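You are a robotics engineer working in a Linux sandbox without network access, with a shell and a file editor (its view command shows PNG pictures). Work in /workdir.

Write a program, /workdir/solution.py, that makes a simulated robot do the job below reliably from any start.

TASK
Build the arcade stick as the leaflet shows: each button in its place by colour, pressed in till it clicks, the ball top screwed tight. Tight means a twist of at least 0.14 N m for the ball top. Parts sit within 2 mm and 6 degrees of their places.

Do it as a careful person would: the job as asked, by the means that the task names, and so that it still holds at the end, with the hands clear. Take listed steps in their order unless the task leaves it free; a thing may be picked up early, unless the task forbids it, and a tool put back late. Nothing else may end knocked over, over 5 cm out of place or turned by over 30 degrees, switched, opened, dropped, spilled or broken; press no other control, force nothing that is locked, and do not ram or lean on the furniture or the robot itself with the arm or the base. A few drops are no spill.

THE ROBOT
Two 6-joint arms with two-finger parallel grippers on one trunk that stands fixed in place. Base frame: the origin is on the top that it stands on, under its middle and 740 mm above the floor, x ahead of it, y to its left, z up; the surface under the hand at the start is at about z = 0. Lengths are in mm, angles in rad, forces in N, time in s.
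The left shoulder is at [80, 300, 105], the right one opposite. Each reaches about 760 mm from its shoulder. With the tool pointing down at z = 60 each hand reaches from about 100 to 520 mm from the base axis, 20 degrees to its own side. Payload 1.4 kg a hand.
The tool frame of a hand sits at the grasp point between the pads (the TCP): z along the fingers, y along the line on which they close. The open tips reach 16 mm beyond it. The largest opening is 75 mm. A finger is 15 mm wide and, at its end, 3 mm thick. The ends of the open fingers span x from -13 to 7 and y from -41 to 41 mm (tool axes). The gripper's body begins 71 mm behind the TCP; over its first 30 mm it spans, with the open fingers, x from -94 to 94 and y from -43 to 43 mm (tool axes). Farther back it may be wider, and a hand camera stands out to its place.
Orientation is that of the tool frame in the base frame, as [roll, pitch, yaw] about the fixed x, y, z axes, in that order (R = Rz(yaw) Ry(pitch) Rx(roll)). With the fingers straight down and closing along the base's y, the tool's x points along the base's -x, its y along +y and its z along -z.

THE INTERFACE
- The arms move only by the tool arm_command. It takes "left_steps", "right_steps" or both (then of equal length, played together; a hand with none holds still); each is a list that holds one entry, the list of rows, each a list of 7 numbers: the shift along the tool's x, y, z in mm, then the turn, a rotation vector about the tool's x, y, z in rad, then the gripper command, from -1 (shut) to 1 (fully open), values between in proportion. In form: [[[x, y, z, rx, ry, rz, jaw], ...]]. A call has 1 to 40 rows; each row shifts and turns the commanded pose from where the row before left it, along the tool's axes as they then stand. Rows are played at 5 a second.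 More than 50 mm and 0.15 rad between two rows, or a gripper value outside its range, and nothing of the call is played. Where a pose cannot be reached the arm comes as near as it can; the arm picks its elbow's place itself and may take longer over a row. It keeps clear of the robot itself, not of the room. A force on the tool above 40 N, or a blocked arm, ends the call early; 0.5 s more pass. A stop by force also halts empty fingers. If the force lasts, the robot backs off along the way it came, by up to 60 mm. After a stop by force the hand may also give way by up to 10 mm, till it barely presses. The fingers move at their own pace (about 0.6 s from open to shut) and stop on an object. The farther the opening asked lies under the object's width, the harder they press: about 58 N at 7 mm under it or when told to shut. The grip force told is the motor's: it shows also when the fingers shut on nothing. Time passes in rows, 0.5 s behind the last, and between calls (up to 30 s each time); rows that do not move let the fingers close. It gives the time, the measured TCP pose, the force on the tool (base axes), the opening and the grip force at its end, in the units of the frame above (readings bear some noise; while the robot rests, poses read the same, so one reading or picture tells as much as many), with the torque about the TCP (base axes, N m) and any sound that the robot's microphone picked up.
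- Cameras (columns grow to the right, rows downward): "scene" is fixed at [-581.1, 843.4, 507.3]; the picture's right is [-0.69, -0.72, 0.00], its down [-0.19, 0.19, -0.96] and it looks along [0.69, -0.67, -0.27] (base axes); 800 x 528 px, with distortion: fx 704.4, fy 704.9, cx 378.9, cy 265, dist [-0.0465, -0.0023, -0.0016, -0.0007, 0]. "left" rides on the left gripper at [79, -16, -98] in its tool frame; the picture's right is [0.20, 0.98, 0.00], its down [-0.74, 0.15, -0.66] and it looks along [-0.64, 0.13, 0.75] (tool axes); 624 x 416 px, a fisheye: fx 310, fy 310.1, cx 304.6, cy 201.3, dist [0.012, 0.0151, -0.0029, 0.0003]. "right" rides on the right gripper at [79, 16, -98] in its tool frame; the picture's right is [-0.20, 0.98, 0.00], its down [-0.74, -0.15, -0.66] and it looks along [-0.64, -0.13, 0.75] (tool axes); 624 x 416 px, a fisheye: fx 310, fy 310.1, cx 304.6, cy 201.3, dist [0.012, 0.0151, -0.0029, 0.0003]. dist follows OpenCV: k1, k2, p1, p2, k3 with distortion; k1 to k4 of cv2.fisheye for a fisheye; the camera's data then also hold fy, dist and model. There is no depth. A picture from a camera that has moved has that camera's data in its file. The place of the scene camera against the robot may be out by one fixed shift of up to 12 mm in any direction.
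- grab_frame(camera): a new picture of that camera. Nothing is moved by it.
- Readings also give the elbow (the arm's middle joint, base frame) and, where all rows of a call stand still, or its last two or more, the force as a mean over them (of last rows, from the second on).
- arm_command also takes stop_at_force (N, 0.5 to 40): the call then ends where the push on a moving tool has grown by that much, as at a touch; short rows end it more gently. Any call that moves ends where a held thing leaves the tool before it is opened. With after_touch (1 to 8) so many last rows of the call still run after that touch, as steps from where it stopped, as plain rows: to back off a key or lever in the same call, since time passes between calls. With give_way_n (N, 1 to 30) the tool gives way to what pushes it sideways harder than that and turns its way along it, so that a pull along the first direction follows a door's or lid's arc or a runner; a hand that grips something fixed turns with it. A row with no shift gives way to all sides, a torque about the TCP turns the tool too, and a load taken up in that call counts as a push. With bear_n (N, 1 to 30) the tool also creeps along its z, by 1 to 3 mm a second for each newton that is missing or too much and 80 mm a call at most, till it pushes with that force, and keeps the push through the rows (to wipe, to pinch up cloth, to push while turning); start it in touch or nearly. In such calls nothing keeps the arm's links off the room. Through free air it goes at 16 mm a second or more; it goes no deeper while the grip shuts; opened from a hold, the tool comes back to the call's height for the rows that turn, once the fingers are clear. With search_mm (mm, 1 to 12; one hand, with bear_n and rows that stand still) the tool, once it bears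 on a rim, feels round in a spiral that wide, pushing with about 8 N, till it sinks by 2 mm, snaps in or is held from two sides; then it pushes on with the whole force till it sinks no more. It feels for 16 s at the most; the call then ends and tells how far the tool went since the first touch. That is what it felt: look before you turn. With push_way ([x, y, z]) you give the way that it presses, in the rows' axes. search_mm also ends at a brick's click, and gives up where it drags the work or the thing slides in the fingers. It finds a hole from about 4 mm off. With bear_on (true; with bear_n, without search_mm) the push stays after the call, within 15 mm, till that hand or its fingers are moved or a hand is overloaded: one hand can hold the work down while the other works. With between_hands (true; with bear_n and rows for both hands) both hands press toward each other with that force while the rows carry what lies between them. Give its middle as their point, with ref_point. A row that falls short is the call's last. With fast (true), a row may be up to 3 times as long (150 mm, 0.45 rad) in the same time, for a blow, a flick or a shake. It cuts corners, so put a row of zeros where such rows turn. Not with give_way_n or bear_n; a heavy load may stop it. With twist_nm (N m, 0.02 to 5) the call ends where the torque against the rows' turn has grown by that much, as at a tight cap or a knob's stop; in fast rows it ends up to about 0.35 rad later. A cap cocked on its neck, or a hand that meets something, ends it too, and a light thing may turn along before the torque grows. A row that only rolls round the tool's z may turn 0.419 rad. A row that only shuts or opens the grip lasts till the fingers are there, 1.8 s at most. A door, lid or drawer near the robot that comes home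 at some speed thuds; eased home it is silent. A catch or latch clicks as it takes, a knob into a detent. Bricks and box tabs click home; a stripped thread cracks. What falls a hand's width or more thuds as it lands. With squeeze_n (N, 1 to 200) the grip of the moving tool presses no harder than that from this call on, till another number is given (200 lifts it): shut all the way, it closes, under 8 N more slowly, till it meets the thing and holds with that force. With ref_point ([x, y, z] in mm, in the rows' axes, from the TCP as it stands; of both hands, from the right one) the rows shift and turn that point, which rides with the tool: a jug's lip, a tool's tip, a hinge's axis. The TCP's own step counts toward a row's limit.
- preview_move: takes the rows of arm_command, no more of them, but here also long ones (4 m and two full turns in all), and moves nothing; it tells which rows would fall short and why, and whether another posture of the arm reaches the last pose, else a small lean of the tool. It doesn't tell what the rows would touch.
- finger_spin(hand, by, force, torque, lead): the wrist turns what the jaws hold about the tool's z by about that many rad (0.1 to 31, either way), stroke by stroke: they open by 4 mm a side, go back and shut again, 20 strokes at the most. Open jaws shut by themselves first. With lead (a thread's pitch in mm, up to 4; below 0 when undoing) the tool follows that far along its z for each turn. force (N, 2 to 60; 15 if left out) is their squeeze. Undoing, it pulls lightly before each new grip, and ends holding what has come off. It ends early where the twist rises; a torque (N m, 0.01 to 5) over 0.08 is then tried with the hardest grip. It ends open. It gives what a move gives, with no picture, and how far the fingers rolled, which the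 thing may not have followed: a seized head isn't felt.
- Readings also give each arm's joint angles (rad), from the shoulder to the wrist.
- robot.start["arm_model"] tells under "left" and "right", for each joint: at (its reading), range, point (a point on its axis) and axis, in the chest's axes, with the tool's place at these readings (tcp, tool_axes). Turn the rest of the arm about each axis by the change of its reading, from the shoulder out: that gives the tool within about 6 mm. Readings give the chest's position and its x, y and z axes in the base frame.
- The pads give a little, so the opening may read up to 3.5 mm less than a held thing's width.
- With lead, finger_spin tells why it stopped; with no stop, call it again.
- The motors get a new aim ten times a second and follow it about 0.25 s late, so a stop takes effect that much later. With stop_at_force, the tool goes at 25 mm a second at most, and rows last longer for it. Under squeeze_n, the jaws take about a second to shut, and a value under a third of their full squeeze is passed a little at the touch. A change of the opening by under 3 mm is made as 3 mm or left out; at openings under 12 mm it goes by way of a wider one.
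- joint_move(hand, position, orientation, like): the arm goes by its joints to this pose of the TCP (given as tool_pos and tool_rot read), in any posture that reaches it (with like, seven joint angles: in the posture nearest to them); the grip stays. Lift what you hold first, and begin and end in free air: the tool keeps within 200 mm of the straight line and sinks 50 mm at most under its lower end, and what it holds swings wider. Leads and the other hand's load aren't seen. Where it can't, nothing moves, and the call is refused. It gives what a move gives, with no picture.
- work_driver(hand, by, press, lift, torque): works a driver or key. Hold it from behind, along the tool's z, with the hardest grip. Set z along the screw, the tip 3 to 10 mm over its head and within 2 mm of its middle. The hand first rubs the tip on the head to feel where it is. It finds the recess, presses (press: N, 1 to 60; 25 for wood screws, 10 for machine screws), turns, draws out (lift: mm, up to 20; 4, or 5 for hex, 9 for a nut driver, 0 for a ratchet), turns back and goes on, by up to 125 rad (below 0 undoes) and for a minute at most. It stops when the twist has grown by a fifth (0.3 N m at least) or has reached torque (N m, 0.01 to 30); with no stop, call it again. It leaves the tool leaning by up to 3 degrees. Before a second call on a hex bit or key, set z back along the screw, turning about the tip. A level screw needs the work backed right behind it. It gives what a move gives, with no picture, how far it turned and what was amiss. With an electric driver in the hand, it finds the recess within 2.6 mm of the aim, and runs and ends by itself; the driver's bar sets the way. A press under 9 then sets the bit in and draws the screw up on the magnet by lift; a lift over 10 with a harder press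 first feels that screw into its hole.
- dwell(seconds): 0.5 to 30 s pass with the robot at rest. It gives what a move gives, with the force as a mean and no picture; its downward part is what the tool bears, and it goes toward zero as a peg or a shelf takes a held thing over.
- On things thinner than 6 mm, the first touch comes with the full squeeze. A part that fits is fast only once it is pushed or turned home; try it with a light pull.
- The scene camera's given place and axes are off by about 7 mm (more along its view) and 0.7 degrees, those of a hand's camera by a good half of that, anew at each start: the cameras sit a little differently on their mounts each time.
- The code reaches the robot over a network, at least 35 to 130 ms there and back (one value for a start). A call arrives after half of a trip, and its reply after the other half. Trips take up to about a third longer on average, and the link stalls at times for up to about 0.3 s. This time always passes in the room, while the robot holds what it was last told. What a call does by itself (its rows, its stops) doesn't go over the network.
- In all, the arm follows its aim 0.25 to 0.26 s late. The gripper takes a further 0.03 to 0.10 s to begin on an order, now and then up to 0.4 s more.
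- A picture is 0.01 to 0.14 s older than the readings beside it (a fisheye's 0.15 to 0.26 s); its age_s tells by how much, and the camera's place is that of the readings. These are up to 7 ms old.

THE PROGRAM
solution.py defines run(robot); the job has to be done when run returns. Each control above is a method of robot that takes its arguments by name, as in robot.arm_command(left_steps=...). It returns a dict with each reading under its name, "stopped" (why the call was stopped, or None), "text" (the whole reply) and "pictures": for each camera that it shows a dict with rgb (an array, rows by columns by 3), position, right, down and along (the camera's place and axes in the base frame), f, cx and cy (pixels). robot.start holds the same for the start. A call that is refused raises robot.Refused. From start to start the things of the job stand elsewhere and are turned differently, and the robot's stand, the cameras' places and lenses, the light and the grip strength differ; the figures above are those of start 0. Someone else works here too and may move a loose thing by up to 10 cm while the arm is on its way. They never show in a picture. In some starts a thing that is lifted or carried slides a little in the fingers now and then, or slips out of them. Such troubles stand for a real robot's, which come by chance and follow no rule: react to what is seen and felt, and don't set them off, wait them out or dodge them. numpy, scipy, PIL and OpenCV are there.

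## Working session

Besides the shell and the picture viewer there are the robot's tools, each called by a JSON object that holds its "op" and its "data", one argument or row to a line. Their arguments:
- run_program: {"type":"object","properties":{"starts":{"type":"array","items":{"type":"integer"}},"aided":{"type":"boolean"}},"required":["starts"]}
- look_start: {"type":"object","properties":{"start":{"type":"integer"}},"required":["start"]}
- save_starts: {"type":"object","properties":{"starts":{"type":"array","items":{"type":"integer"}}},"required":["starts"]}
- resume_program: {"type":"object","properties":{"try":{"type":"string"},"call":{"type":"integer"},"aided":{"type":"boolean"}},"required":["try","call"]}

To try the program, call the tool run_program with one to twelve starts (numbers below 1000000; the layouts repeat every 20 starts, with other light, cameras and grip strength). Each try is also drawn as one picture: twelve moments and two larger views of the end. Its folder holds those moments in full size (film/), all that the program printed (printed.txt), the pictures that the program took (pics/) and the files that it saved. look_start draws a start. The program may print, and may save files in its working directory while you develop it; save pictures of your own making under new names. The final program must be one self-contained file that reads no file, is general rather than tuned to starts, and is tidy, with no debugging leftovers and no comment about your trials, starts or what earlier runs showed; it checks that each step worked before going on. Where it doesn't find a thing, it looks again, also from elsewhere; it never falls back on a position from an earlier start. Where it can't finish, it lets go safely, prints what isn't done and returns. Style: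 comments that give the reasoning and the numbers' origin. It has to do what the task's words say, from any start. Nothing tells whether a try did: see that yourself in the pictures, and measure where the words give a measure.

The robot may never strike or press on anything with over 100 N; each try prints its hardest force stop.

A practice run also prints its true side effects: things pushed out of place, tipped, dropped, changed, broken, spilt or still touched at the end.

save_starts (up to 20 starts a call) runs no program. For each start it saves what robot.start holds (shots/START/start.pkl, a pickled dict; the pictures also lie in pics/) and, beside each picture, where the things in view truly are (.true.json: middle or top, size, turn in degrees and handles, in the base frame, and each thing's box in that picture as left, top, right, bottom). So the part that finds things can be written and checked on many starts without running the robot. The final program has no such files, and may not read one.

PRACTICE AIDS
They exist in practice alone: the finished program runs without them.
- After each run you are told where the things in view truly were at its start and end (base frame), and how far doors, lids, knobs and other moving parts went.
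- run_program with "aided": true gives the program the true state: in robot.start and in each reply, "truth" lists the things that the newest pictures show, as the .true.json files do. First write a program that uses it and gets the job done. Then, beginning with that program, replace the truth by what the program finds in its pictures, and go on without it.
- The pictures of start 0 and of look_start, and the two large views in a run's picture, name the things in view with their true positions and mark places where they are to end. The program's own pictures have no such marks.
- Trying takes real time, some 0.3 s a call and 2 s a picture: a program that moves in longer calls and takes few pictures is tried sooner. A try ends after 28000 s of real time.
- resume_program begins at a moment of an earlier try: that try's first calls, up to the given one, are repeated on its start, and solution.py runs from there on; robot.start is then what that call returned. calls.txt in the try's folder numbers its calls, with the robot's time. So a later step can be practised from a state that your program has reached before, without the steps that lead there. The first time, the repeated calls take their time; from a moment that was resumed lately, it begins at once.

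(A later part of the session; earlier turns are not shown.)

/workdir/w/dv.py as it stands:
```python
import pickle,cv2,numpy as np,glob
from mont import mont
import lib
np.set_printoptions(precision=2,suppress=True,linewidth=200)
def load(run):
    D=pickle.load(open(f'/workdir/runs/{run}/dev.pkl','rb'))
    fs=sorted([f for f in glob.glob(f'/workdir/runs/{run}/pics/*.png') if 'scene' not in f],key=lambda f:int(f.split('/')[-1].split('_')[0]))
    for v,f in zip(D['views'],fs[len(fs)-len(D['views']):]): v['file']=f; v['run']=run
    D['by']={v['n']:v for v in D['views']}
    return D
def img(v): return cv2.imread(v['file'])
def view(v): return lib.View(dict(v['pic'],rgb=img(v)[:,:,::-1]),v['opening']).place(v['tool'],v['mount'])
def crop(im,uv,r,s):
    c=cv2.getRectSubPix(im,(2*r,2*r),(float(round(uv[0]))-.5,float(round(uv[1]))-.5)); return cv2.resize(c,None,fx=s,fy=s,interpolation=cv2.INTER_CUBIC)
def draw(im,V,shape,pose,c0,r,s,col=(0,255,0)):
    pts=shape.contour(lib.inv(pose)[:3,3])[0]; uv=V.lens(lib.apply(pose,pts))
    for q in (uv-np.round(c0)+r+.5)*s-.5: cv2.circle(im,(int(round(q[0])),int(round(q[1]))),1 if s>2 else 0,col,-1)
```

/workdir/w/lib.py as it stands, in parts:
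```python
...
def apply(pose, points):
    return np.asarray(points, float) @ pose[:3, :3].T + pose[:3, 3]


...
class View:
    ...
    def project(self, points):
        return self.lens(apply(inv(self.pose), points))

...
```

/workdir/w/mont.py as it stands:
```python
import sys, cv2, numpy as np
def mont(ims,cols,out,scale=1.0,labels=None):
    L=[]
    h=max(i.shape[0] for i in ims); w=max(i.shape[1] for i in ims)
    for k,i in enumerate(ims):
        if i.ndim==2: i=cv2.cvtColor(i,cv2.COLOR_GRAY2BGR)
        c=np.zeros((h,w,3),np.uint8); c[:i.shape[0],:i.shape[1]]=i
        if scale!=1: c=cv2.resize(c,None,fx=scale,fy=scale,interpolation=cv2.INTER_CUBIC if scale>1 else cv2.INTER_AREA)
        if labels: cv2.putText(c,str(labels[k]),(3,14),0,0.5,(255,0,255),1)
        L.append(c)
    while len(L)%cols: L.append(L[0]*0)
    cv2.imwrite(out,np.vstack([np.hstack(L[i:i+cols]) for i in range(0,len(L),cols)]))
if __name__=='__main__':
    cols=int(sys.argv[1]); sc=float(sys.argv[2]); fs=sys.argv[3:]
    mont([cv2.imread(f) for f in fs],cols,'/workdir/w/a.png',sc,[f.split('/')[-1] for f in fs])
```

```bash
cd /workdir && sed -n '/see/,$p' runs/007_start13/dev.txt | sed "s/'name': //; s/'size': [^]]*\], //; s/'box.*//" | cut -c1-260
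```

```text
[35 74s] see white button 44.6 0.6397849462365591 [349.59 326.63  21.65] [0.01 0.   1.  ] err [-16.16   1.78   0.06] [ 2.54 -1.5   6.49 -6.27  0.32  0.63]
[37 77s] see white button 80.39999999999999 0.8253968253968254 [348.64 326.67  21.77] [ 0.01 -0.01  1.  ] err [-1.12 -0.47  0.8 ] [-1.77  1.29  0.89  1.93  5.48  0.53]
[39 80s] see white button 77.39999999999999 0.8095238095238095 [348.76 326.52  22.79] [ 0.   -0.01  1.  ] err [0.09 0.34 1.79] [ 3.98 -4.54  4.52 -1.61 -0.9   2.05]
[40 81s] down [344.58 327.07  40.11] cmd [344.34 326.04  39.03] F [-0.1 -0.3  1.1] M [0.   0.05 0.03] dq [ 2.82 -2.13  6.37 -3.34 -4.03  5.52]
[41 82s] {'small white button', 'centre': [370.0, 320.0, 20.0], 'yaw': -17.0, 'tilt': 0, 'foot_top_z': [4.0, 36.0]}
[42 83s] shut 26.0 25.5 [345.07 327.32  39.57] cmd [344.34 326.04  39.03] F [-0.5 -0.8 -0.3] M [0.01 0.01 0.03] dq [-0.42 -3.34  5.13  0.78  0.38  5.69]
[43 85s] {'small white button', 'centre': [371.0, 320.0, 21.0], 'yaw': -17.0, 'tilt': 0, 'foot_top_z': [5.0, 37.0]}
[47 92s] held 54.39999999999999 0.7651006711409396 [-0.92 -0.17 19.51] [-0.26 -0.01 -0.97]
[47 92s] aim 569 0.9579124579124579 [ 4.05 -0.61  3.7 ] [-0.19  2.76  0.03] part [ 3.32 -1.58 25.05] [-0.04  0.03  1.  ] {'small white button', 'centre': [421.0, 56.0, 80.0], 'yaw': -56.0, 'tilt': 0, 'foot_top_z': [63.0, 96.0]}
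[49 96s] held 40.79999999999999 0.6756756756756757 [-0.99 -0.07 19.7 ] [-0.26 -0.01 -0.97]
[49 96s] aim 582 0.9448051948051948 [-1.65 -0.47 -0.5 ] [ 0.06 -0.19 -0.01] part [-0.98  1.27 19.07] [ 0. -0.  1.] {'small white button', 'centre': [416.0, 59.0, 74.0], 'yaw': -56.0, 'tilt': 3, 'foot_top_z': [57.0, 91.0]}
[51 99s] held 49.4 0.7315436241610739 [-1.02 -0.09 20.  ] [-0.24 -0.01 -0.97]
[51 99s] aim 578 0.9490968801313628 [ 0.49  0.11 -0.39] [-0.25  1.3   0.05] part [ 0.71 -0.74 19.89] [-0.02  0.02  1.  ] {'small white button', 'centre': [418.0, 57.0, 75.0], 'yaw': -56.0, 'tilt': 3, 'foot_top_z': [58.0, 92.0]}
[53 103s] held 44.599999999999994 0.695364238410596 [-1.16 -0.02 20.29] [-0.24 -0.02 -0.97]
[53 103s] aim 584 0.9495934959349593 [-0.59 -0.51 -0.02] [ 0.41 -0.06 -0.1 ] part [-0.11  0.87 19.82] [-0.   -0.01  1.  ] {'small white button', 'centre': [417.0, 58.0, 75.0], 'yaw': -56.0, 'tilt': 4, 'foot_top_z': [58.0, 92.0]}
[55 106s] held 40.599999999999994 0.6688741721854304 [-1.05 -0.06 20.01] [-0.24 -0.02 -0.97]
[55 106s] aim 578 0.9490968801313628 [-0.52  0.75  0.96] [ 0.19  0.08 -0.05] part [-0.96 -0.16 20.83] [-0. -0.  1.] {'small white button', 'centre': [416.0, 57.0, 76.0], 'yaw': -55.0, 'tilt': 4, 'foot_top_z': [59.0, 93.0]}
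[57 109s] in -1 [403.73  68.7   89.34] cmd [403.89  68.75  89.11] F [-0.8  1.1  0.7] M [-0.01  0.04  0.02] dq [ 1.2   3.07  0.44 -3.31 -0.03 -4.78]
[58 111s] in 2 [404.05  69.13  86.37] cmd [403.89  68.75  86.11] F [ 1.7 -0.5  0.3] M [0.04 0.01 0.03] dq [-0.11  0.72  4.25 -6.93  1.13 -0.62]
[59 112s] in 5 [403.71  68.69  82.97] cmd [403.89  68.75  83.11] F [ 1.3 -0.8 -0.1] M [ 0.01  0.03 -0.02] dq [ 1.23  0.82  2.52 -5.33  1.33  0.02]
[60 113s] in 8 [403.03  68.75  78.6 ] cmd [403.89  68.75  80.11] F [ 3.4 -1.4  1. ] M [-0.01  0.05  0.01] dq [ 2.06  2.06 -4.81 -0.22  1.01 -0.76]
[61 114s] in 11 [403.25  69.27  75.6 ] cmd [403.89  68.75  77.11] F [-2.   0.3 -1.6] M [-0.01  0.06  0.02] dq [ 0.69  2.42 -5.34 -0.1   1.42  0.55]
[62 115s] held 41.400000000000006 0.6778523489932886 [-0.89 -0.1  19.45] [-0.23 -0.02 -0.97]
[62 115s] {'small white button', 'centre': [416.0, 58.0, 57.0], 'yaw': -56.0, 'tilt': 4, 'foot_top_z': [40.0, 74.0]}
[64 117s] {'small white button', 'centre': [416.0, 58.0, 49.0], 'yaw': -56.0, 'tilt': 0, 'foot_top_z': [33.0, 65.0]}
[69 123s] press 19 [414.48  61.47  89.96] cmd [409.53  64.51  90.5 ] F [-3.6  1.3 -2.2] M [-0.16 -0.21  0.  ] dq [ 1.13 -3.52 10.15 62.73 -2.13  5.14]
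[70 124s] press 16 [412.61  62.95  87.06] cmd [409.53  64.51  87.5 ] F [ 1.  -1.4  0.7] M [-0.15 -0.17  0.  ] dq [ 0.94 -6.43 13.83 50.02 -3.23  3.42]
[71 125s] press 13 [408.85  65.79  83.67] cmd [409.53  64.51  84.5 ] F [ 2.8 -2.9 -0.8] M [-0.03 -0.11  0.01] dq [  0.7  -10.12  14.71  29.79  -4.     3.8 ]
[72 125s] press 10 [405.92  66.97  81.87] cmd [409.53  64.51  81.5 ] F [ 3.3 -2.   0.5] M [-0.08 -0.09 -0.01] dq [ 2.46 -7.37 12.37 18.44 -4.94  2.08]
[73 126s] press 7 [403.67  68.64  80.46] cmd [409.53  64.51  78.5 ] F [ 4.6 -4.4  3.5] M [-0.05  0.01  0.03] dq [ 1.76 -5.71 13.62  5.37 -3.68  2.82]
[74 128s] press 4 [403.38  68.89  79.16] cmd [409.53  64.51  75.5 ] F [ 3.4 -3.2  8.2] M [-0.02 -0.03  0.02] dq [ 1.49  4.55  3.29 11.4  -3.21  3.07]
[75 129s]    > arm_command {} [411.3, 51.5, 81.2] F [1.3, -1.6, 6.8] M [-0.02, -0.01, 0.01] w 0.0 46.3 ['heard: snap'] 
[75 129s] press 1 [403.43  68.84  77.81] cmd [409.53  64.51  72.5 ] F [ 1.3 -1.6  6.8] M [-0.02 -0.01  0.01] dq [ 2.17  7.52  5.2   9.67 -5.    2.37]
[76 131s] press -2 [403.6   68.38  76.74] cmd [409.53  64.51  69.5 ] F [ 3.7 -3.  14.7] M [ 0.02 -0.05  0.02] dq [ 2.69  9.64  9.91  6.83 -4.73  1.84]
[77 132s] press -5 [403.85  68.69  76.2 ] cmd [409.53  64.51  66.5 ] F [ 3.4 -2.2 16.7] M [-0.04  0.01 -0.03] dq [ 1.74 10.86 17.94 -0.47 -4.52  2.78]
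[78 133s] press -8 [403.59  68.83  75.43] cmd [409.53  64.51  63.5 ] F [ 2.  -2.1 21.2] M [0.   0.   0.04] dq [ 1.67 18.91 13.5   0.9  -4.13  2.83]
[79 135s] press -11 [403.16  69.04  74.63] cmd [409.53  64.51  60.5 ] F [ 2.9 -2.8 22.3] M [-0.01 -0.06 -0.03] dq [ 1.82 21.03 18.5  -6.23 -4.14  2.68]
[80 136s] press -14 [402.71  69.85  73.37] cmd [409.53  64.51  57.5 ] F [ 2.2 -1.6 24.2] M [-0.03 -0.05  0.  ] dq [  0.96  22.88  21.76 -13.37  -4.24   3.55]
[81 138s] press -17 [402.38  69.58  72.62] cmd [409.53  64.51  54.5 ] F [ 2.7 -1.5 28.1] M [ 0.02 -0.03  0.01] dq [  1.77  27.39  23.33 -16.44  -4.06   2.72]
[82 139s] {'small white button', 'centre': [416.0, 58.0, 48.0], 'yaw': -56.0, 'tilt': 0, 'foot_top_z': [32.0, 64.0]}
[83 141s]    > arm_command {} [421.8, 44.4, 95.3] F [2.4, -2.5, 0.3] M [-0.14, -0.14, 0.02] w 0.0 45.6 ['left hand out of reach, approached as far as the arm can: row 5 (row 5: joint 4 at its end (1 is at the shoulder); short by 10.0 mm and 0.0 rad)'] 
[83 141s] [414.27  61.76  91.03] cmd [414.27  61.76  91.03] F [ 2.4 -2.5  0.3] M [-0.14 -0.14  0.02] dq [0. 0. 0. 0. 0. 0.]
[85 143s] {'small white button', 'centre': [416.0, 58.0, 48.0], 'yaw': -56.0, 'tilt': 0, 'foot_top_z': [32.0, 64.0]}
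[86 144s]    > arm_command {} [422.7, 42.9, 127.8] F [-1.4, 0.3, -2.1] M [-0.14, -0.22, 0.0] w 52.7 0.0 ['left hand out of reach, approached as far as the arm can: row 2 (row 2: joint 4 at its end (1 is at the shoulder); short by 13.0 mm and 0.017 rad)'] 
[88 148s] see red button 52.2 0.6462264150943396 [245.   336.62  18.38] [0.09 0.01 1.  ] err [  8.72 -10.05 -24.06] [ -41.82   23.61   79.81 -152.59  -23.6    49.75]
[90 151s] see red button 93.4 0.8364485981308412 [243.62 336.09  19.68] [-0.03 -0.01  1.  ] err [ 1.51 -0.28  0.81] [ -41.21   39.04   74.24 -165.01  -25.65   52.48]
[92 153s] see red button 87.19999999999999 0.8113207547169812 [243.17 335.9   19.98] [-0.02 -0.01  1.  ] err [-0.38  0.14  0.24] [ -42.66   43.17   72.23 -162.95  -22.26   49.17]
[93 154s]    > arm_command {} [255.0, 332.2, 58.6] F [0.3, -1.1, 0.7] M [-0.04, -0.01, 0.01] w 52.7 0.0 ["left hand out of reach, approached as far as the arm can: row 3 (row 3: the arm would meet the robot's body; short by 8.0 mm and 0.0 rad)"] 
[93 154s] down [236.1  334.49  52.04] cmd [236.1  334.49  52.04] F [ 0.3 -1.1  0.7] M [-0.04 -0.01  0.01] dq [0. 0. 0. 0. 0. 0.]
[94 155s] {'red button', 'centre': [261.0, 331.0, 20.0], 'yaw': 11.0, 'tilt': 0, 'foot_top_z': [4.0, 36.0]}
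[95 157s] shut 0.0 45.5 [236.56 335.63  52.05] cmd [236.1  334.49  52.04] F [ 0.5 -0.6 -0.1] M [-0.01 -0.02  0.02] dq [-3.46 -3.03  1.62  1.47 -0.88  6.03]
[96 158s] {'red button', 'centre': [261.0, 331.0, 20.0], 'yaw': 11.0, 'tilt': 0, 'foot_top_z': [4.0, 36.0]}
[100 164s] held -1.6000000000000023 0.38848920863309355 [ 6.38 -4.96 20.1 ] [-0.6  -0.2  -0.77]
[100 164s] aim 653 0.921015514809591 [1.73 8.64 1.6 ] [ 10.72 -21.34  -2.76] part [-7.72  1.34 19.53] [ 0.11 -0.39  0.91] {'red button', 'centre': [435.0, -154.0, 20.0], 'yaw': -90.0, 'tilt': 0, 'foot_top_z': [4.0, 36.0]}
[102 167s] held 12.2 0.48026315789473684 [12.61 -5.58 23.78] [-0.67 -0.38 -0.64]
[102 167s] aim 642 0.8916666666666667 [-1.05  5.66 -3.88] [ 9.44 -8.03 -5.15] part [-2.68  0.1  14.2 ] [-0.05 -0.23  0.97] {'red button', 'centre': [435.0, -154.0, 20.0], 'yaw': -90.0, 'tilt': 0, 'foot_top_z': [4.0, 36.0]}
[104 170s] held 26.599999999999998 0.5955882352941176 [18.34 -6.52 25.  ] [-0.79 -0.42 -0.45]
[104 170s] aim 619 0.8514442916093535 [-1.05  2.24 -3.99] [  5.78 -11.75   0.87] part [-3.55  1.41 14.72] [ 0.09 -0.21  0.97] {'red button', 'centre': [435.0, -154.0, 20.0], 'yaw': -90.0, 'tilt': 0, 'foot_top_z': [4.0, 36.0]}
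[106 174s] held -10.0 0.32 [15.12  2.28 19.06] [-0.81 -0.14 -0.57]
[106 174s] aim 559 0.7997138769670958 [  3.4  -15.5    8.26] [-10.29   4.98  13.34] part [ 7.13  8.32 21.88] [0.19 0.23 0.95] {'red button', 'centre': [435.0, -154.0, 20.0], 'yaw': -90.0, 'tilt': 0, 'foot_top_z': [4.0, 36.0]}
[108 177s] held -7.000000000000003 0.344 [14.56  3.85 18.27] [-0.92 -0.   -0.4 ]
[108 177s] aim 549 0.7899280575539568 [ 4.36 -3.29 -1.72] [ -3.16 -11.67   7.39] part [ 0.21  0.82 19.96] [ 0.23 -0.09  0.97] {'red button', 'centre': [435.0, -154.0, 20.0], 'yaw': -90.0, 'tilt': 0, 'foot_top_z': [4.0, 36.0]}
[110 180s] in -1 [295.84  52.69  93.36] cmd [295.65  52.78  92.76] F [0.1 0.2 0.9] M [-0.01  0.02  0.01] dq [-0.58  4.41 -1.69 -9.84  0.41 -0.76]
[111 180s] in 2 [296.2   52.08  89.56] cmd [295.65  52.78  89.76] F [0.3 0.9 0.3] M [0.06 0.07 0.02] dq [ 1.07 -1.53 -0.29 -7.08 -1.48 -0.38]
[112 181s] in 5 [295.96  52.4   86.92] cmd [295.65  52.78  86.76] F [0.2 0.8 1.6] M [-0.04  0.04  0.01] dq [ 1.28  1.74 -0.55 -9.93 -2.62 -0.82]
[113 182s] in 8 [296.43  52.81  84.17] cmd [295.65  52.78  83.76] F [0.1 0.  0.9] M [0.   0.03 0.  ] dq [ 0.    2.77 -2.04 -7.08 -3.98 -1.79]
[114 182s] in 11 [296.11  52.45  80.95] cmd [295.65  52.78  80.76] F [-1.1  0.4  1.1] M [ 0.03  0.04 -0.01] dq [ 1.23  1.77 -2.7  -5.27 -3.34 -0.89]
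[115 183s] held -28.600000000000005 0.14912280701754385 [13.82 -3.79 19.85] [-1.   -0.   -0.09]
[115 183s] {'red button', 'centre': [435.0, -154.0, 20.0], 'yaw': -90.0, 'tilt': 0, 'foot_top_z': [4.0, 36.0]}
[117 185s] {'red button', 'centre': [435.0, -154.0, 20.0], 'yaw': -90.0, 'tilt': 0, 'foot_top_z': [4.0, 36.0]}
[122 195s]    > arm_command {'bear_n': 15} [311.7, 24.3, 62.6] F [0.8, 0.3, 14.7] M [-0.16, -0.04, -0.02] w 0.0 46.0 [] 
[122 195s] [305.99  43.24  59.77] cmd [307.85  42.78  91.75] F [ 0.8  0.3 14.7] M [-0.16 -0.04 -0.02] dq [   4.28   -8.51 -117.82  116.72   -2.65   -8.1 ]
[123 196s] {'red button', 'centre': [435.0, -154.0, 20.0], 'yaw': -90.0, 'tilt': 0, 'foot_top_z': [4.0, 36.0]}
[124 201s]    > arm_command {'bear_n': 28} [309.1, 27.0, 57.6] F [-0.4, 0.8, 27.5] M [-0.23, -0.17, 0.01] w 0.0 46.2 [] 
[124 201s] [303.32  45.94  55.03] cmd [307.85  42.78  91.75] F [-0.4  0.8 27.5] M [-0.23 -0.17  0.01] dq [   5.26   -7.82 -140.21  126.53   -4.56   -9.03]
[125 203s]    > arm_command {} [309.4, 27.1, 57.7] F [-0.4, 2.0, 26.8] M [-0.24, -0.2, 0.02] w 0.0 45.6 [] 
[125 203s] [303.61  46.04  55.13] cmd [307.85  42.78  91.75] F [-0.4  2.  26.8] M [-0.24 -0.2   0.02] dq [   4.55   -8.28 -139.1   125.87   -4.51   -8.32]
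[126 204s] {'red button', 'centre': [435.0, -154.0, 20.0], 'yaw': -90.0, 'tilt': 0, 'foot_top_z': [4.0, 36.0]}
[127 206s] [313.28  38.14  87.87] cmd [306.94  44.34 103.52] F [-0.7  1.9 -1.1] M [ 0.03 -0.04  0.  ] dq [  0.49 -21.93 -25.86  63.55  -1.92   3.23]
[129 207s] {'red button', 'centre': [435.0, -154.0, 20.0], 'yaw': -90.0, 'tilt': 0, 'foot_top_z': [4.0, 36.0]}
[133 214s] see yellow button 68.39999999999999 0.719626168224299 [ 361.48 -213.     21.89] [-0.    0.01  1.  ] err [-4.17  2.32 -0.52] [  6.16   2.27   2.12  -3.84   5.83 -15.47]
[135 217s] see yellow button 77.6 0.7677725118483413 [ 361.31 -212.83   21.77] [-0.01  0.01  1.  ] err [ 0.49 -1.2  -0.01] [-0.63  2.74  1.56 -4.55 11.3  -9.94]
[137 220s] see yellow button 87.6 0.8151658767772512 [ 362.03 -212.91   21.16] [-0.  0.  1.] err [ 0.42 -0.13  0.04] [ 0.32  0.3   1.88 -3.1  10.86 -7.34]
[138 221s] down [ 358.34 -214.49   39.03] cmd [ 357.7  -214.11   37.4 ] F [-1.  -1.3  0.5] M [-0.06  0.01 -0.01] dq [  3.89  -1.42  11.03 -12.95   8.    -5.21]
[139 222s] {'yellow button', 'centre': [370.0, -219.0, 20.0], 'yaw': -90.0, 'tilt': 0, 'foot_top_z': [4.0, 36.0]}
[140 223s] shut 32.2 26.9 [ 357.54 -214.41   37.57] cmd [ 357.7  -214.11   37.4 ] F [-1.4  0.   0.3] M [0.01 0.02 0.03] dq [ 5.55  1.04  1.77 -4.16  3.1  -4.88]
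[141 224s] {'yellow button', 'centre': [371.0, -219.0, 20.0], 'yaw': -90.0, 'tilt': 0, 'foot_top_z': [4.0, 36.0]}
[145 232s] held 55.20000000000001 0.7515923566878981 [-0.62 -0.02 17.56] [-0.18 -0.03 -0.98]
[145 232s] aim 527 0.7626628075253257 [0.11 1.02 4.34] [ 1.68  6.96 -0.47] part [ 0.98  0.23 24.75] [-0.06 -0.11  0.99] {'yellow button', 'centre': [329.0, -32.0, 79.0], 'yaw': -60.0, 'tilt': 0, 'foot_top_z': [62.0, 95.0]}
[147 237s] held 46.599999999999994 0.6987179487179487 [-0.88 -0.31 17.89] [-0.18 -0.02 -0.98]
[147 237s] aim 560 0.8296296296296296 [ 0.35  0.35 -1.96] [-0.3  -0.07  0.06] part [ 0.83  0.13 18.15] [-0.  0.  1.] {'yellow button', 'centre': [328.0, -32.0, 72.0], 'yaw': -60.0, 'tilt': 7, 'foot_top_z': [53.0, 91.0]}
[149 240s] held 50.199999999999996 0.7197452229299363 [-0.58 -0.21 17.56] [-0.19 -0.03 -0.98]
[149 240s] aim 550 0.8112094395280236 [0.06 0.54 1.36] [ 0.12  0.03 -0.02] part [ 0.21 -0.47 21.36] [ 0. -0.  1.] {'yellow button', 'centre': [328.0, -33.0, 75.0], 'yaw': -60.0, 'tilt': 7, 'foot_top_z': [56.0, 93.0]}
[150 242s] in -1 [316.66 -32.17  89.44] cmd [317.4  -31.7   89.96] F [ 0.7 -0.1  0.3] M [-0.06  0.02  0.04] dq [-0.53  6.32 -6.11 -0.57 13.04 -6.87]
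[151 243s] in 2 [316.63 -32.1   86.75] cmd [317.41 -31.7   86.96] F [ 0.5 -0.2 -0.2] M [-0.05  0.01  0.04] dq [ 0.17  8.2  -7.49  0.93 11.11 -6.58]
[152 245s] in 5 [316.31 -32.23  83.68] cmd [317.41 -31.7   83.96] F [-0.1 -0.3  0.5] M [ 0.    0.03 -0.02] dq [ 0.66  7.53 -6.86 -0.99  9.01 -7.05]
[153 246s] in 8 [316.49 -32.65  80.89] cmd [317.4  -31.7   80.96] F [-0.7 -0.5  1. ] M [ 0.01 -0.01 -0.01] dq [ 1.78  7.34 -5.76 -2.88  8.98 -7.17]
[154 247s] in 11 [315.86 -33.1   76.51] cmd [317.4  -31.7   77.96] F [0.8 1.3 1.1] M [-0.04 -0.02 -0.02] dq [  1.39   7.79 -11.94   0.85   9.04  -6.79]
[155 248s] held 11.799999999999995 0.4825174825174825 [-6.18 -0.94 17.13] [-0.49 -0.21 -0.84]
[155 248s] {'yellow button', 'centre': [326.0, -34.0, 57.0], 'yaw': -60.0, 'tilt': 7, 'foot_top_z': [38.0, 76.0]}
[157 251s] {'yellow button', 'centre': [326.0, -34.0, 49.0], 'yaw': -61.0, 'tilt': 0, 'foot_top_z': [33.0, 65.0]}
[162 256s] press 19 [321.2  -29.27  90.71] cmd [321.49 -29.37  90.5 ] F [ 0.8  0.  -0.3] M [-0.05 -0.01 -0.05] dq [ 2.22  1.45 -5.79 -0.68  9.37 -5.13]
[163 257s] press 16 [321.67 -29.3   87.6 ] cmd [321.49 -29.37  87.5 ] F [0.8 1.6 0.3] M [0.   0.   0.02] dq [ 3.06  1.21 -5.64  0.44  9.37 -5.97]
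[164 257s] press 13 [321.12 -29.46  83.7 ] cmd [321.49 -29.37  84.5 ] F [-0.4  0.   0.3] M [-0.02 -0.02 -0.01] dq [  2.38   2.38 -11.25   3.86   9.37  -5.29]
[165 258s] press 10 [321.1  -29.38  82.3 ] cmd [321.49 -29.37  81.5 ] F [1.7 2.4 3.9] M [-0.03  0.01  0.02] dq [ 2.22  3.33 -6.25 -1.09  9.37 -5.13]
[166 260s] press 7 [320.68 -29.11  81.6 ] cmd [321.49 -29.37  78.5 ] F [ 0.4 -0.5  7.3] M [-0.01  0.01  0.03] dq [ 1.05  6.13 -1.27 -6.92  9.38 -3.96]
[167 261s]    > arm_command {} [330.4, -33.9, 81.1] F [2.4, 3.4, 11.3] M [0.01, 0.0, -0.02] w 0.0 43.4 ['heard: snap'] 
[167 261s] press 4 [320.76 -29.93  80.39] cmd [321.49 -29.37  75.5 ] F [ 2.4  3.4 11.3] M [ 0.01  0.   -0.02] dq [ 2.55 12.16 -3.23 -7.94  9.36 -5.46]
[168 263s] press 1 [320.44 -29.75  79.89] cmd [321.49 -29.37  72.5 ] F [ 2.2  3.3 14.8] M [-0.03  0.01  0.02] dq [  1.71  15.22   2.16 -14.42   9.37  -4.62]
[169 264s] press -2 [320.52 -29.97  79.18] cmd [321.49 -29.37  69.5 ] F [ 2.9  2.6 19.7] M [-0.02  0.06  0.01] dq [  2.22  20.62   3.38 -17.02   9.35  -5.13]
[170 266s] press -5 [320.   -30.2   78.28] cmd [321.49 -29.37  66.5 ] F [ 1.6  0.7 23.7] M [ 0.    0.03 -0.02] dq [  1.71  25.82   3.81 -20.66   9.36  -4.62]
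[171 267s] press -8 [319.1  -30.82  77.2 ] cmd [321.49 -29.37  63.5 ] F [ 1.7  2.5 25.8] M [-0.05  0.04  0.03] dq [  1.18  27.13   8.66 -30.83   9.37  -4.09]
[172 268s] press -11 [319.09 -31.44  75.81] cmd [321.49 -29.37  60.5 ] F [ 2.1  1.7 29.4] M [-0.04  0.06  0.01] dq [  2.19  30.03  10.47 -35.49   9.36  -5.1 ]
[173 270s] press -14 [318.76 -31.57  73.31] cmd [321.49 -29.37  57.5 ] F [ 2.5  2.7 29.2] M [-0.02  0.02  0.03] dq [  1.85  32.16   9.12 -36.28   9.36  -4.76]
[174 271s] press -17 [318.24 -31.29  72.72] cmd [321.49 -29.37  54.5 ] F [ 2.4  2.9 35.5] M [ 0.    0.05 -0.01] dq [  0.49  34.07  15.67 -44.77   9.38  -3.4 ]
[175 272s] {'yellow button', 'centre': [326.0, -34.0, 48.0], 'yaw': -61.0, 'tilt': 0, 'foot_top_z': [32.0, 64.0]}
[176 274s] [320.63 -29.35 103.12] cmd [321.5  -29.36 103.52] F [-1.5 -1.7 -1.4] M [-0.03 -0.02  0.01] dq [  1.17  10.6  -21.74  12.14   9.35  -6.08]
[178 276s] {'yellow button', 'centre': [326.0, -34.0, 48.0], 'yaw': -61.0, 'tilt': 0, 'foot_top_z': [32.0, 64.0]}
[181 280s] see purple button 67.6 0.7203791469194313 [ 294.81 -149.82   22.52] [0.   0.01 1.  ] err [-4.37 -1.42  0.68] [ 2.42  6.02 -4.73 -1.1   8.07 -8.51]
[183 283s] see purple button 61.79999999999999 0.6901408450704225 [ 295.88 -149.61   22.42] [0.   0.01 1.  ] err [0.89 0.42 0.24] [  0.59   6.58  -6.56   1.45  12.35 -12.15]
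[184 284s] down [ 291.33 -150.7    39.54] cmd [ 291.52 -150.43   38.67] F [-0.2 -1.1  1. ] M [ 0.01  0.   -0.01] dq [  1.25   4.89  -0.67  -7.48  12.44 -10.28]
[185 285s] {'purple button', 'centre': [305.0, -154.0, 20.0], 'yaw': -90.0, 'tilt': 0, 'foot_top_z': [4.0, 36.0]}
[186 287s] shut 32.0 28.9 [ 291.13 -150.4    38.5 ] cmd [ 291.52 -150.43   38.67] F [-1.1 -1.4  1.1] M [-0.01 -0.01 -0.02] dq [  3.42   2.62  -2.79  -3.94   6.38 -11.36]
[187 288s] {'purple button', 'centre': [305.0, -154.0, 20.0], 'yaw': -90.0, 'tilt': 0, 'foot_top_z': [4.0, 36.0]}
[191 298s] held 26.19999999999999 0.5782312925170068 [-1.32 -0.41 18.73] [-0.22 -0.09 -0.97]
[191 298s] aim 591 0.8196948682385575 [1.79 2.66 1.91] [ 5.55  4.65 -1.69] part [ 2.59  0.86 22.72] [-0.   -0.13  0.99] {'purple button', 'centre': [364.0, -69.0, 77.0], 'yaw': -63.0, 'tilt': 0, 'foot_top_z': [61.0, 93.0]}
[193 302s] held 21.200000000000003 0.54421768707483 [ 2.82  0.62 19.01] [-0.4  -0.08 -0.91]
[193 302s] aim 579 0.8354978354978355 [ 0.3  -1.66  0.39] [ -0.38 -10.76   1.12] part [-3.57 -0.84 19.68] [0.14 0.12 0.98] {'purple button', 'centre': [361.0, -69.0, 75.0], 'yaw': -63.0, 'tilt': 7, 'foot_top_z': [57.0, 94.0]}
[195 306s] held 18.200000000000003 0.5028248587570622 [-2.63  0.15 21.11] [-0.2   0.06 -0.98]
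[195 306s] aim 583 0.8019257221458047 [ 0.24 -2.43 -3.27] [-7.57 12.08  2.2 ] part [ 4.77  2.98 18.77] [-0.25 -0.02  0.97] {'purple button', 'centre': [365.0, -68.0, 75.0], 'yaw': -63.0, 'tilt': 8, 'foot_top_z': [56.0, 94.0]}
[197 310s] held 42.8 0.6473988439306358 [-3.99 -0.52 24.21] [-0.22  0.   -0.98]
[197 310s] aim 581 0.8276353276353277 [ 2.54  2.28 -1.82] [ 3.04 -0.94 -0.67] part [ 2.57  0.7  18.47] [ 0.05 -0.03  1.  ] {'purple button', 'centre': [361.0, -71.0, 77.0], 'yaw': -63.0, 'tilt': 6, 'foot_top_z': [59.0, 95.0]}
[199 314s] held 24.799999999999994 0.5433526011560693 [-0.76 -0.   30.86] [-0.58 -0.04 -0.81]
[199 314s] aim 570 0.811965811965812 [ 8.33  0.89 -4.06] [  2.73 -22.92  -0.72] part [-1.94 -0.83 12.54] [0.34 0.19 0.92] {'purple button', 'centre': [358.0, -72.0, 79.0], 'yaw': -63.0, 'tilt': 4, 'foot_top_z': [61.0, 96.0]}
[201 319s] in -1 [339.71 -74.95 102.4 ] cmd [338.2  -75.98 102.69] F [-0.1 -0.4 -1.4] M [ 0.   -0.05 -0.01] dq [  1.97   4.8  -14.06  12.67   5.49 -11.36]
[202 320s] in 2 [339.01 -75.95 100.73] cmd [338.2  -75.98  99.69] F [0.9 1.1 1.7] M [-0.05 -0.02  0.03] dq [  2.87   7.92 -10.53   3.04   5.5  -11.24]
[203 321s] in 5 [338.98 -75.48  98.24] cmd [338.2  -75.98  96.69] F [ 0.3 -0.8  0.4] M [-0.03  0.01 -0.05] dq [  1.79   8.09  -8.99   2.36   5.56 -11.19]
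[204 322s] in 8 [338.76 -75.9   95.27] cmd [338.2  -75.98  93.69] F [ 0.4 -0.1  0.4] M [-0.03  0.02  0.  ] dq [  2.38   9.87 -10.63   2.29   5.22 -11.68]
[205 322s] in 11 [337.95 -76.52  92.5 ] cmd [338.2  -75.98  90.69] F [0.8 0.1 0.1] M [-0.05  0.    0.  ] dq [  2.23  13.29 -12.63  -0.1    5.29 -11.54]
[206 324s] held 19.6 0.5555555555555556 [-5.45 -1.34 23.16] [-0.77 -0.21 -0.61]
[206 324s] {'purple button', 'centre': [356.0, -73.0, 78.0], 'yaw': -63.0, 'tilt': 18, 'foot_top_z': [58.0, 99.0]}
[208 327s] {'purple button', 'centre': [356.0, -73.0, 65.0], 'yaw': -67.0, 'tilt': 27, 'foot_top_z': [43.0, 87.0]}
[213 337s]    > arm_command {'bear_n': 15} [366.6, -69.1, 98.8] F [2.4, 2.3, 15.3] M [0.01, 0.03, 0.02] w 0.0 45.7 [] 
[213 337s] [357.77 -63.68  98.  ] cmd [357.89 -63.56  98.51] F [ 2.4  2.3 15.3] M [0.01 0.03 0.02] dq [ -1.94  15.35  -4.71   4.55   9.7  -11.36]
[214 338s] {'purple button', 'centre': [356.0, -73.0, 65.0], 'yaw': -67.0, 'tilt': 26, 'foot_top_z': [43.0, 87.0]}
[215 343s]    > arm_command {'bear_n': 28} [365.2, -70.2, 95.7] F [3.0, 2.7, 28.0] M [0.03, 0.09, 0.01] w 0.0 46.5 [] 
[215 343s] [356.3  -64.87  94.92] cmd [357.89 -63.56  98.51] F [ 3.   2.7 28. ] M [0.03 0.09 0.01] dq [ -0.13  31.47 -41.67  31.35   5.65 -11.17]
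[216 345s]    > arm_command {} [365.2, -70.2, 95.7] F [2.0, 2.3, 28.8] M [0.04, 0.06, -0.01] w 0.0 45.9 [] 
[216 345s] [356.3  -64.87  94.92] cmd [357.89 -63.56  98.51] F [ 2.   2.3 28.8] M [ 0.04  0.06 -0.01] dq [ -0.13  31.47 -41.67  31.35   5.65 -11.17]
[217 346s] {'purple button', 'centre': [356.0, -73.0, 65.0], 'yaw': -67.0, 'tilt': 26, 'foot_top_z': [43.0, 86.0]}
[218 347s] [357.95 -64.13  97.49] cmd [356.26 -65.64 103.51] F [-0.5  1.2 15.7] M [0.   0.03 0.01] dq [  2.57  -5.88 -13.87  22.5   -7.01  -0.51]
[220 349s] {'purple button', 'centre': [356.0, -72.0, 65.0], 'yaw': -69.0, 'tilt': 27, 'foot_top_z': [43.0, 87.0]}
```

```bash
cd /workdir/w && cat > b7.py <<'E'
from dv import *
from lib import *
D=load('007_start13')
ims=[];lab=[]
for n in (43,47,62,64,141,145,155,157,187,191,208,178):
    v=D['by'][n]; V=view(v)
    c0=V.project(apply(V.tool,[0,0,19])); ims.append(crop(img(v),c0,60,3)); lab.append(n)
mont(ims,4,'a.png',1,lab)
mont([img(D['by'][n]) for n in (145,191,161,175)],2,'b.png',1)
E
python3 b7.py
```

```text
(no output)
```

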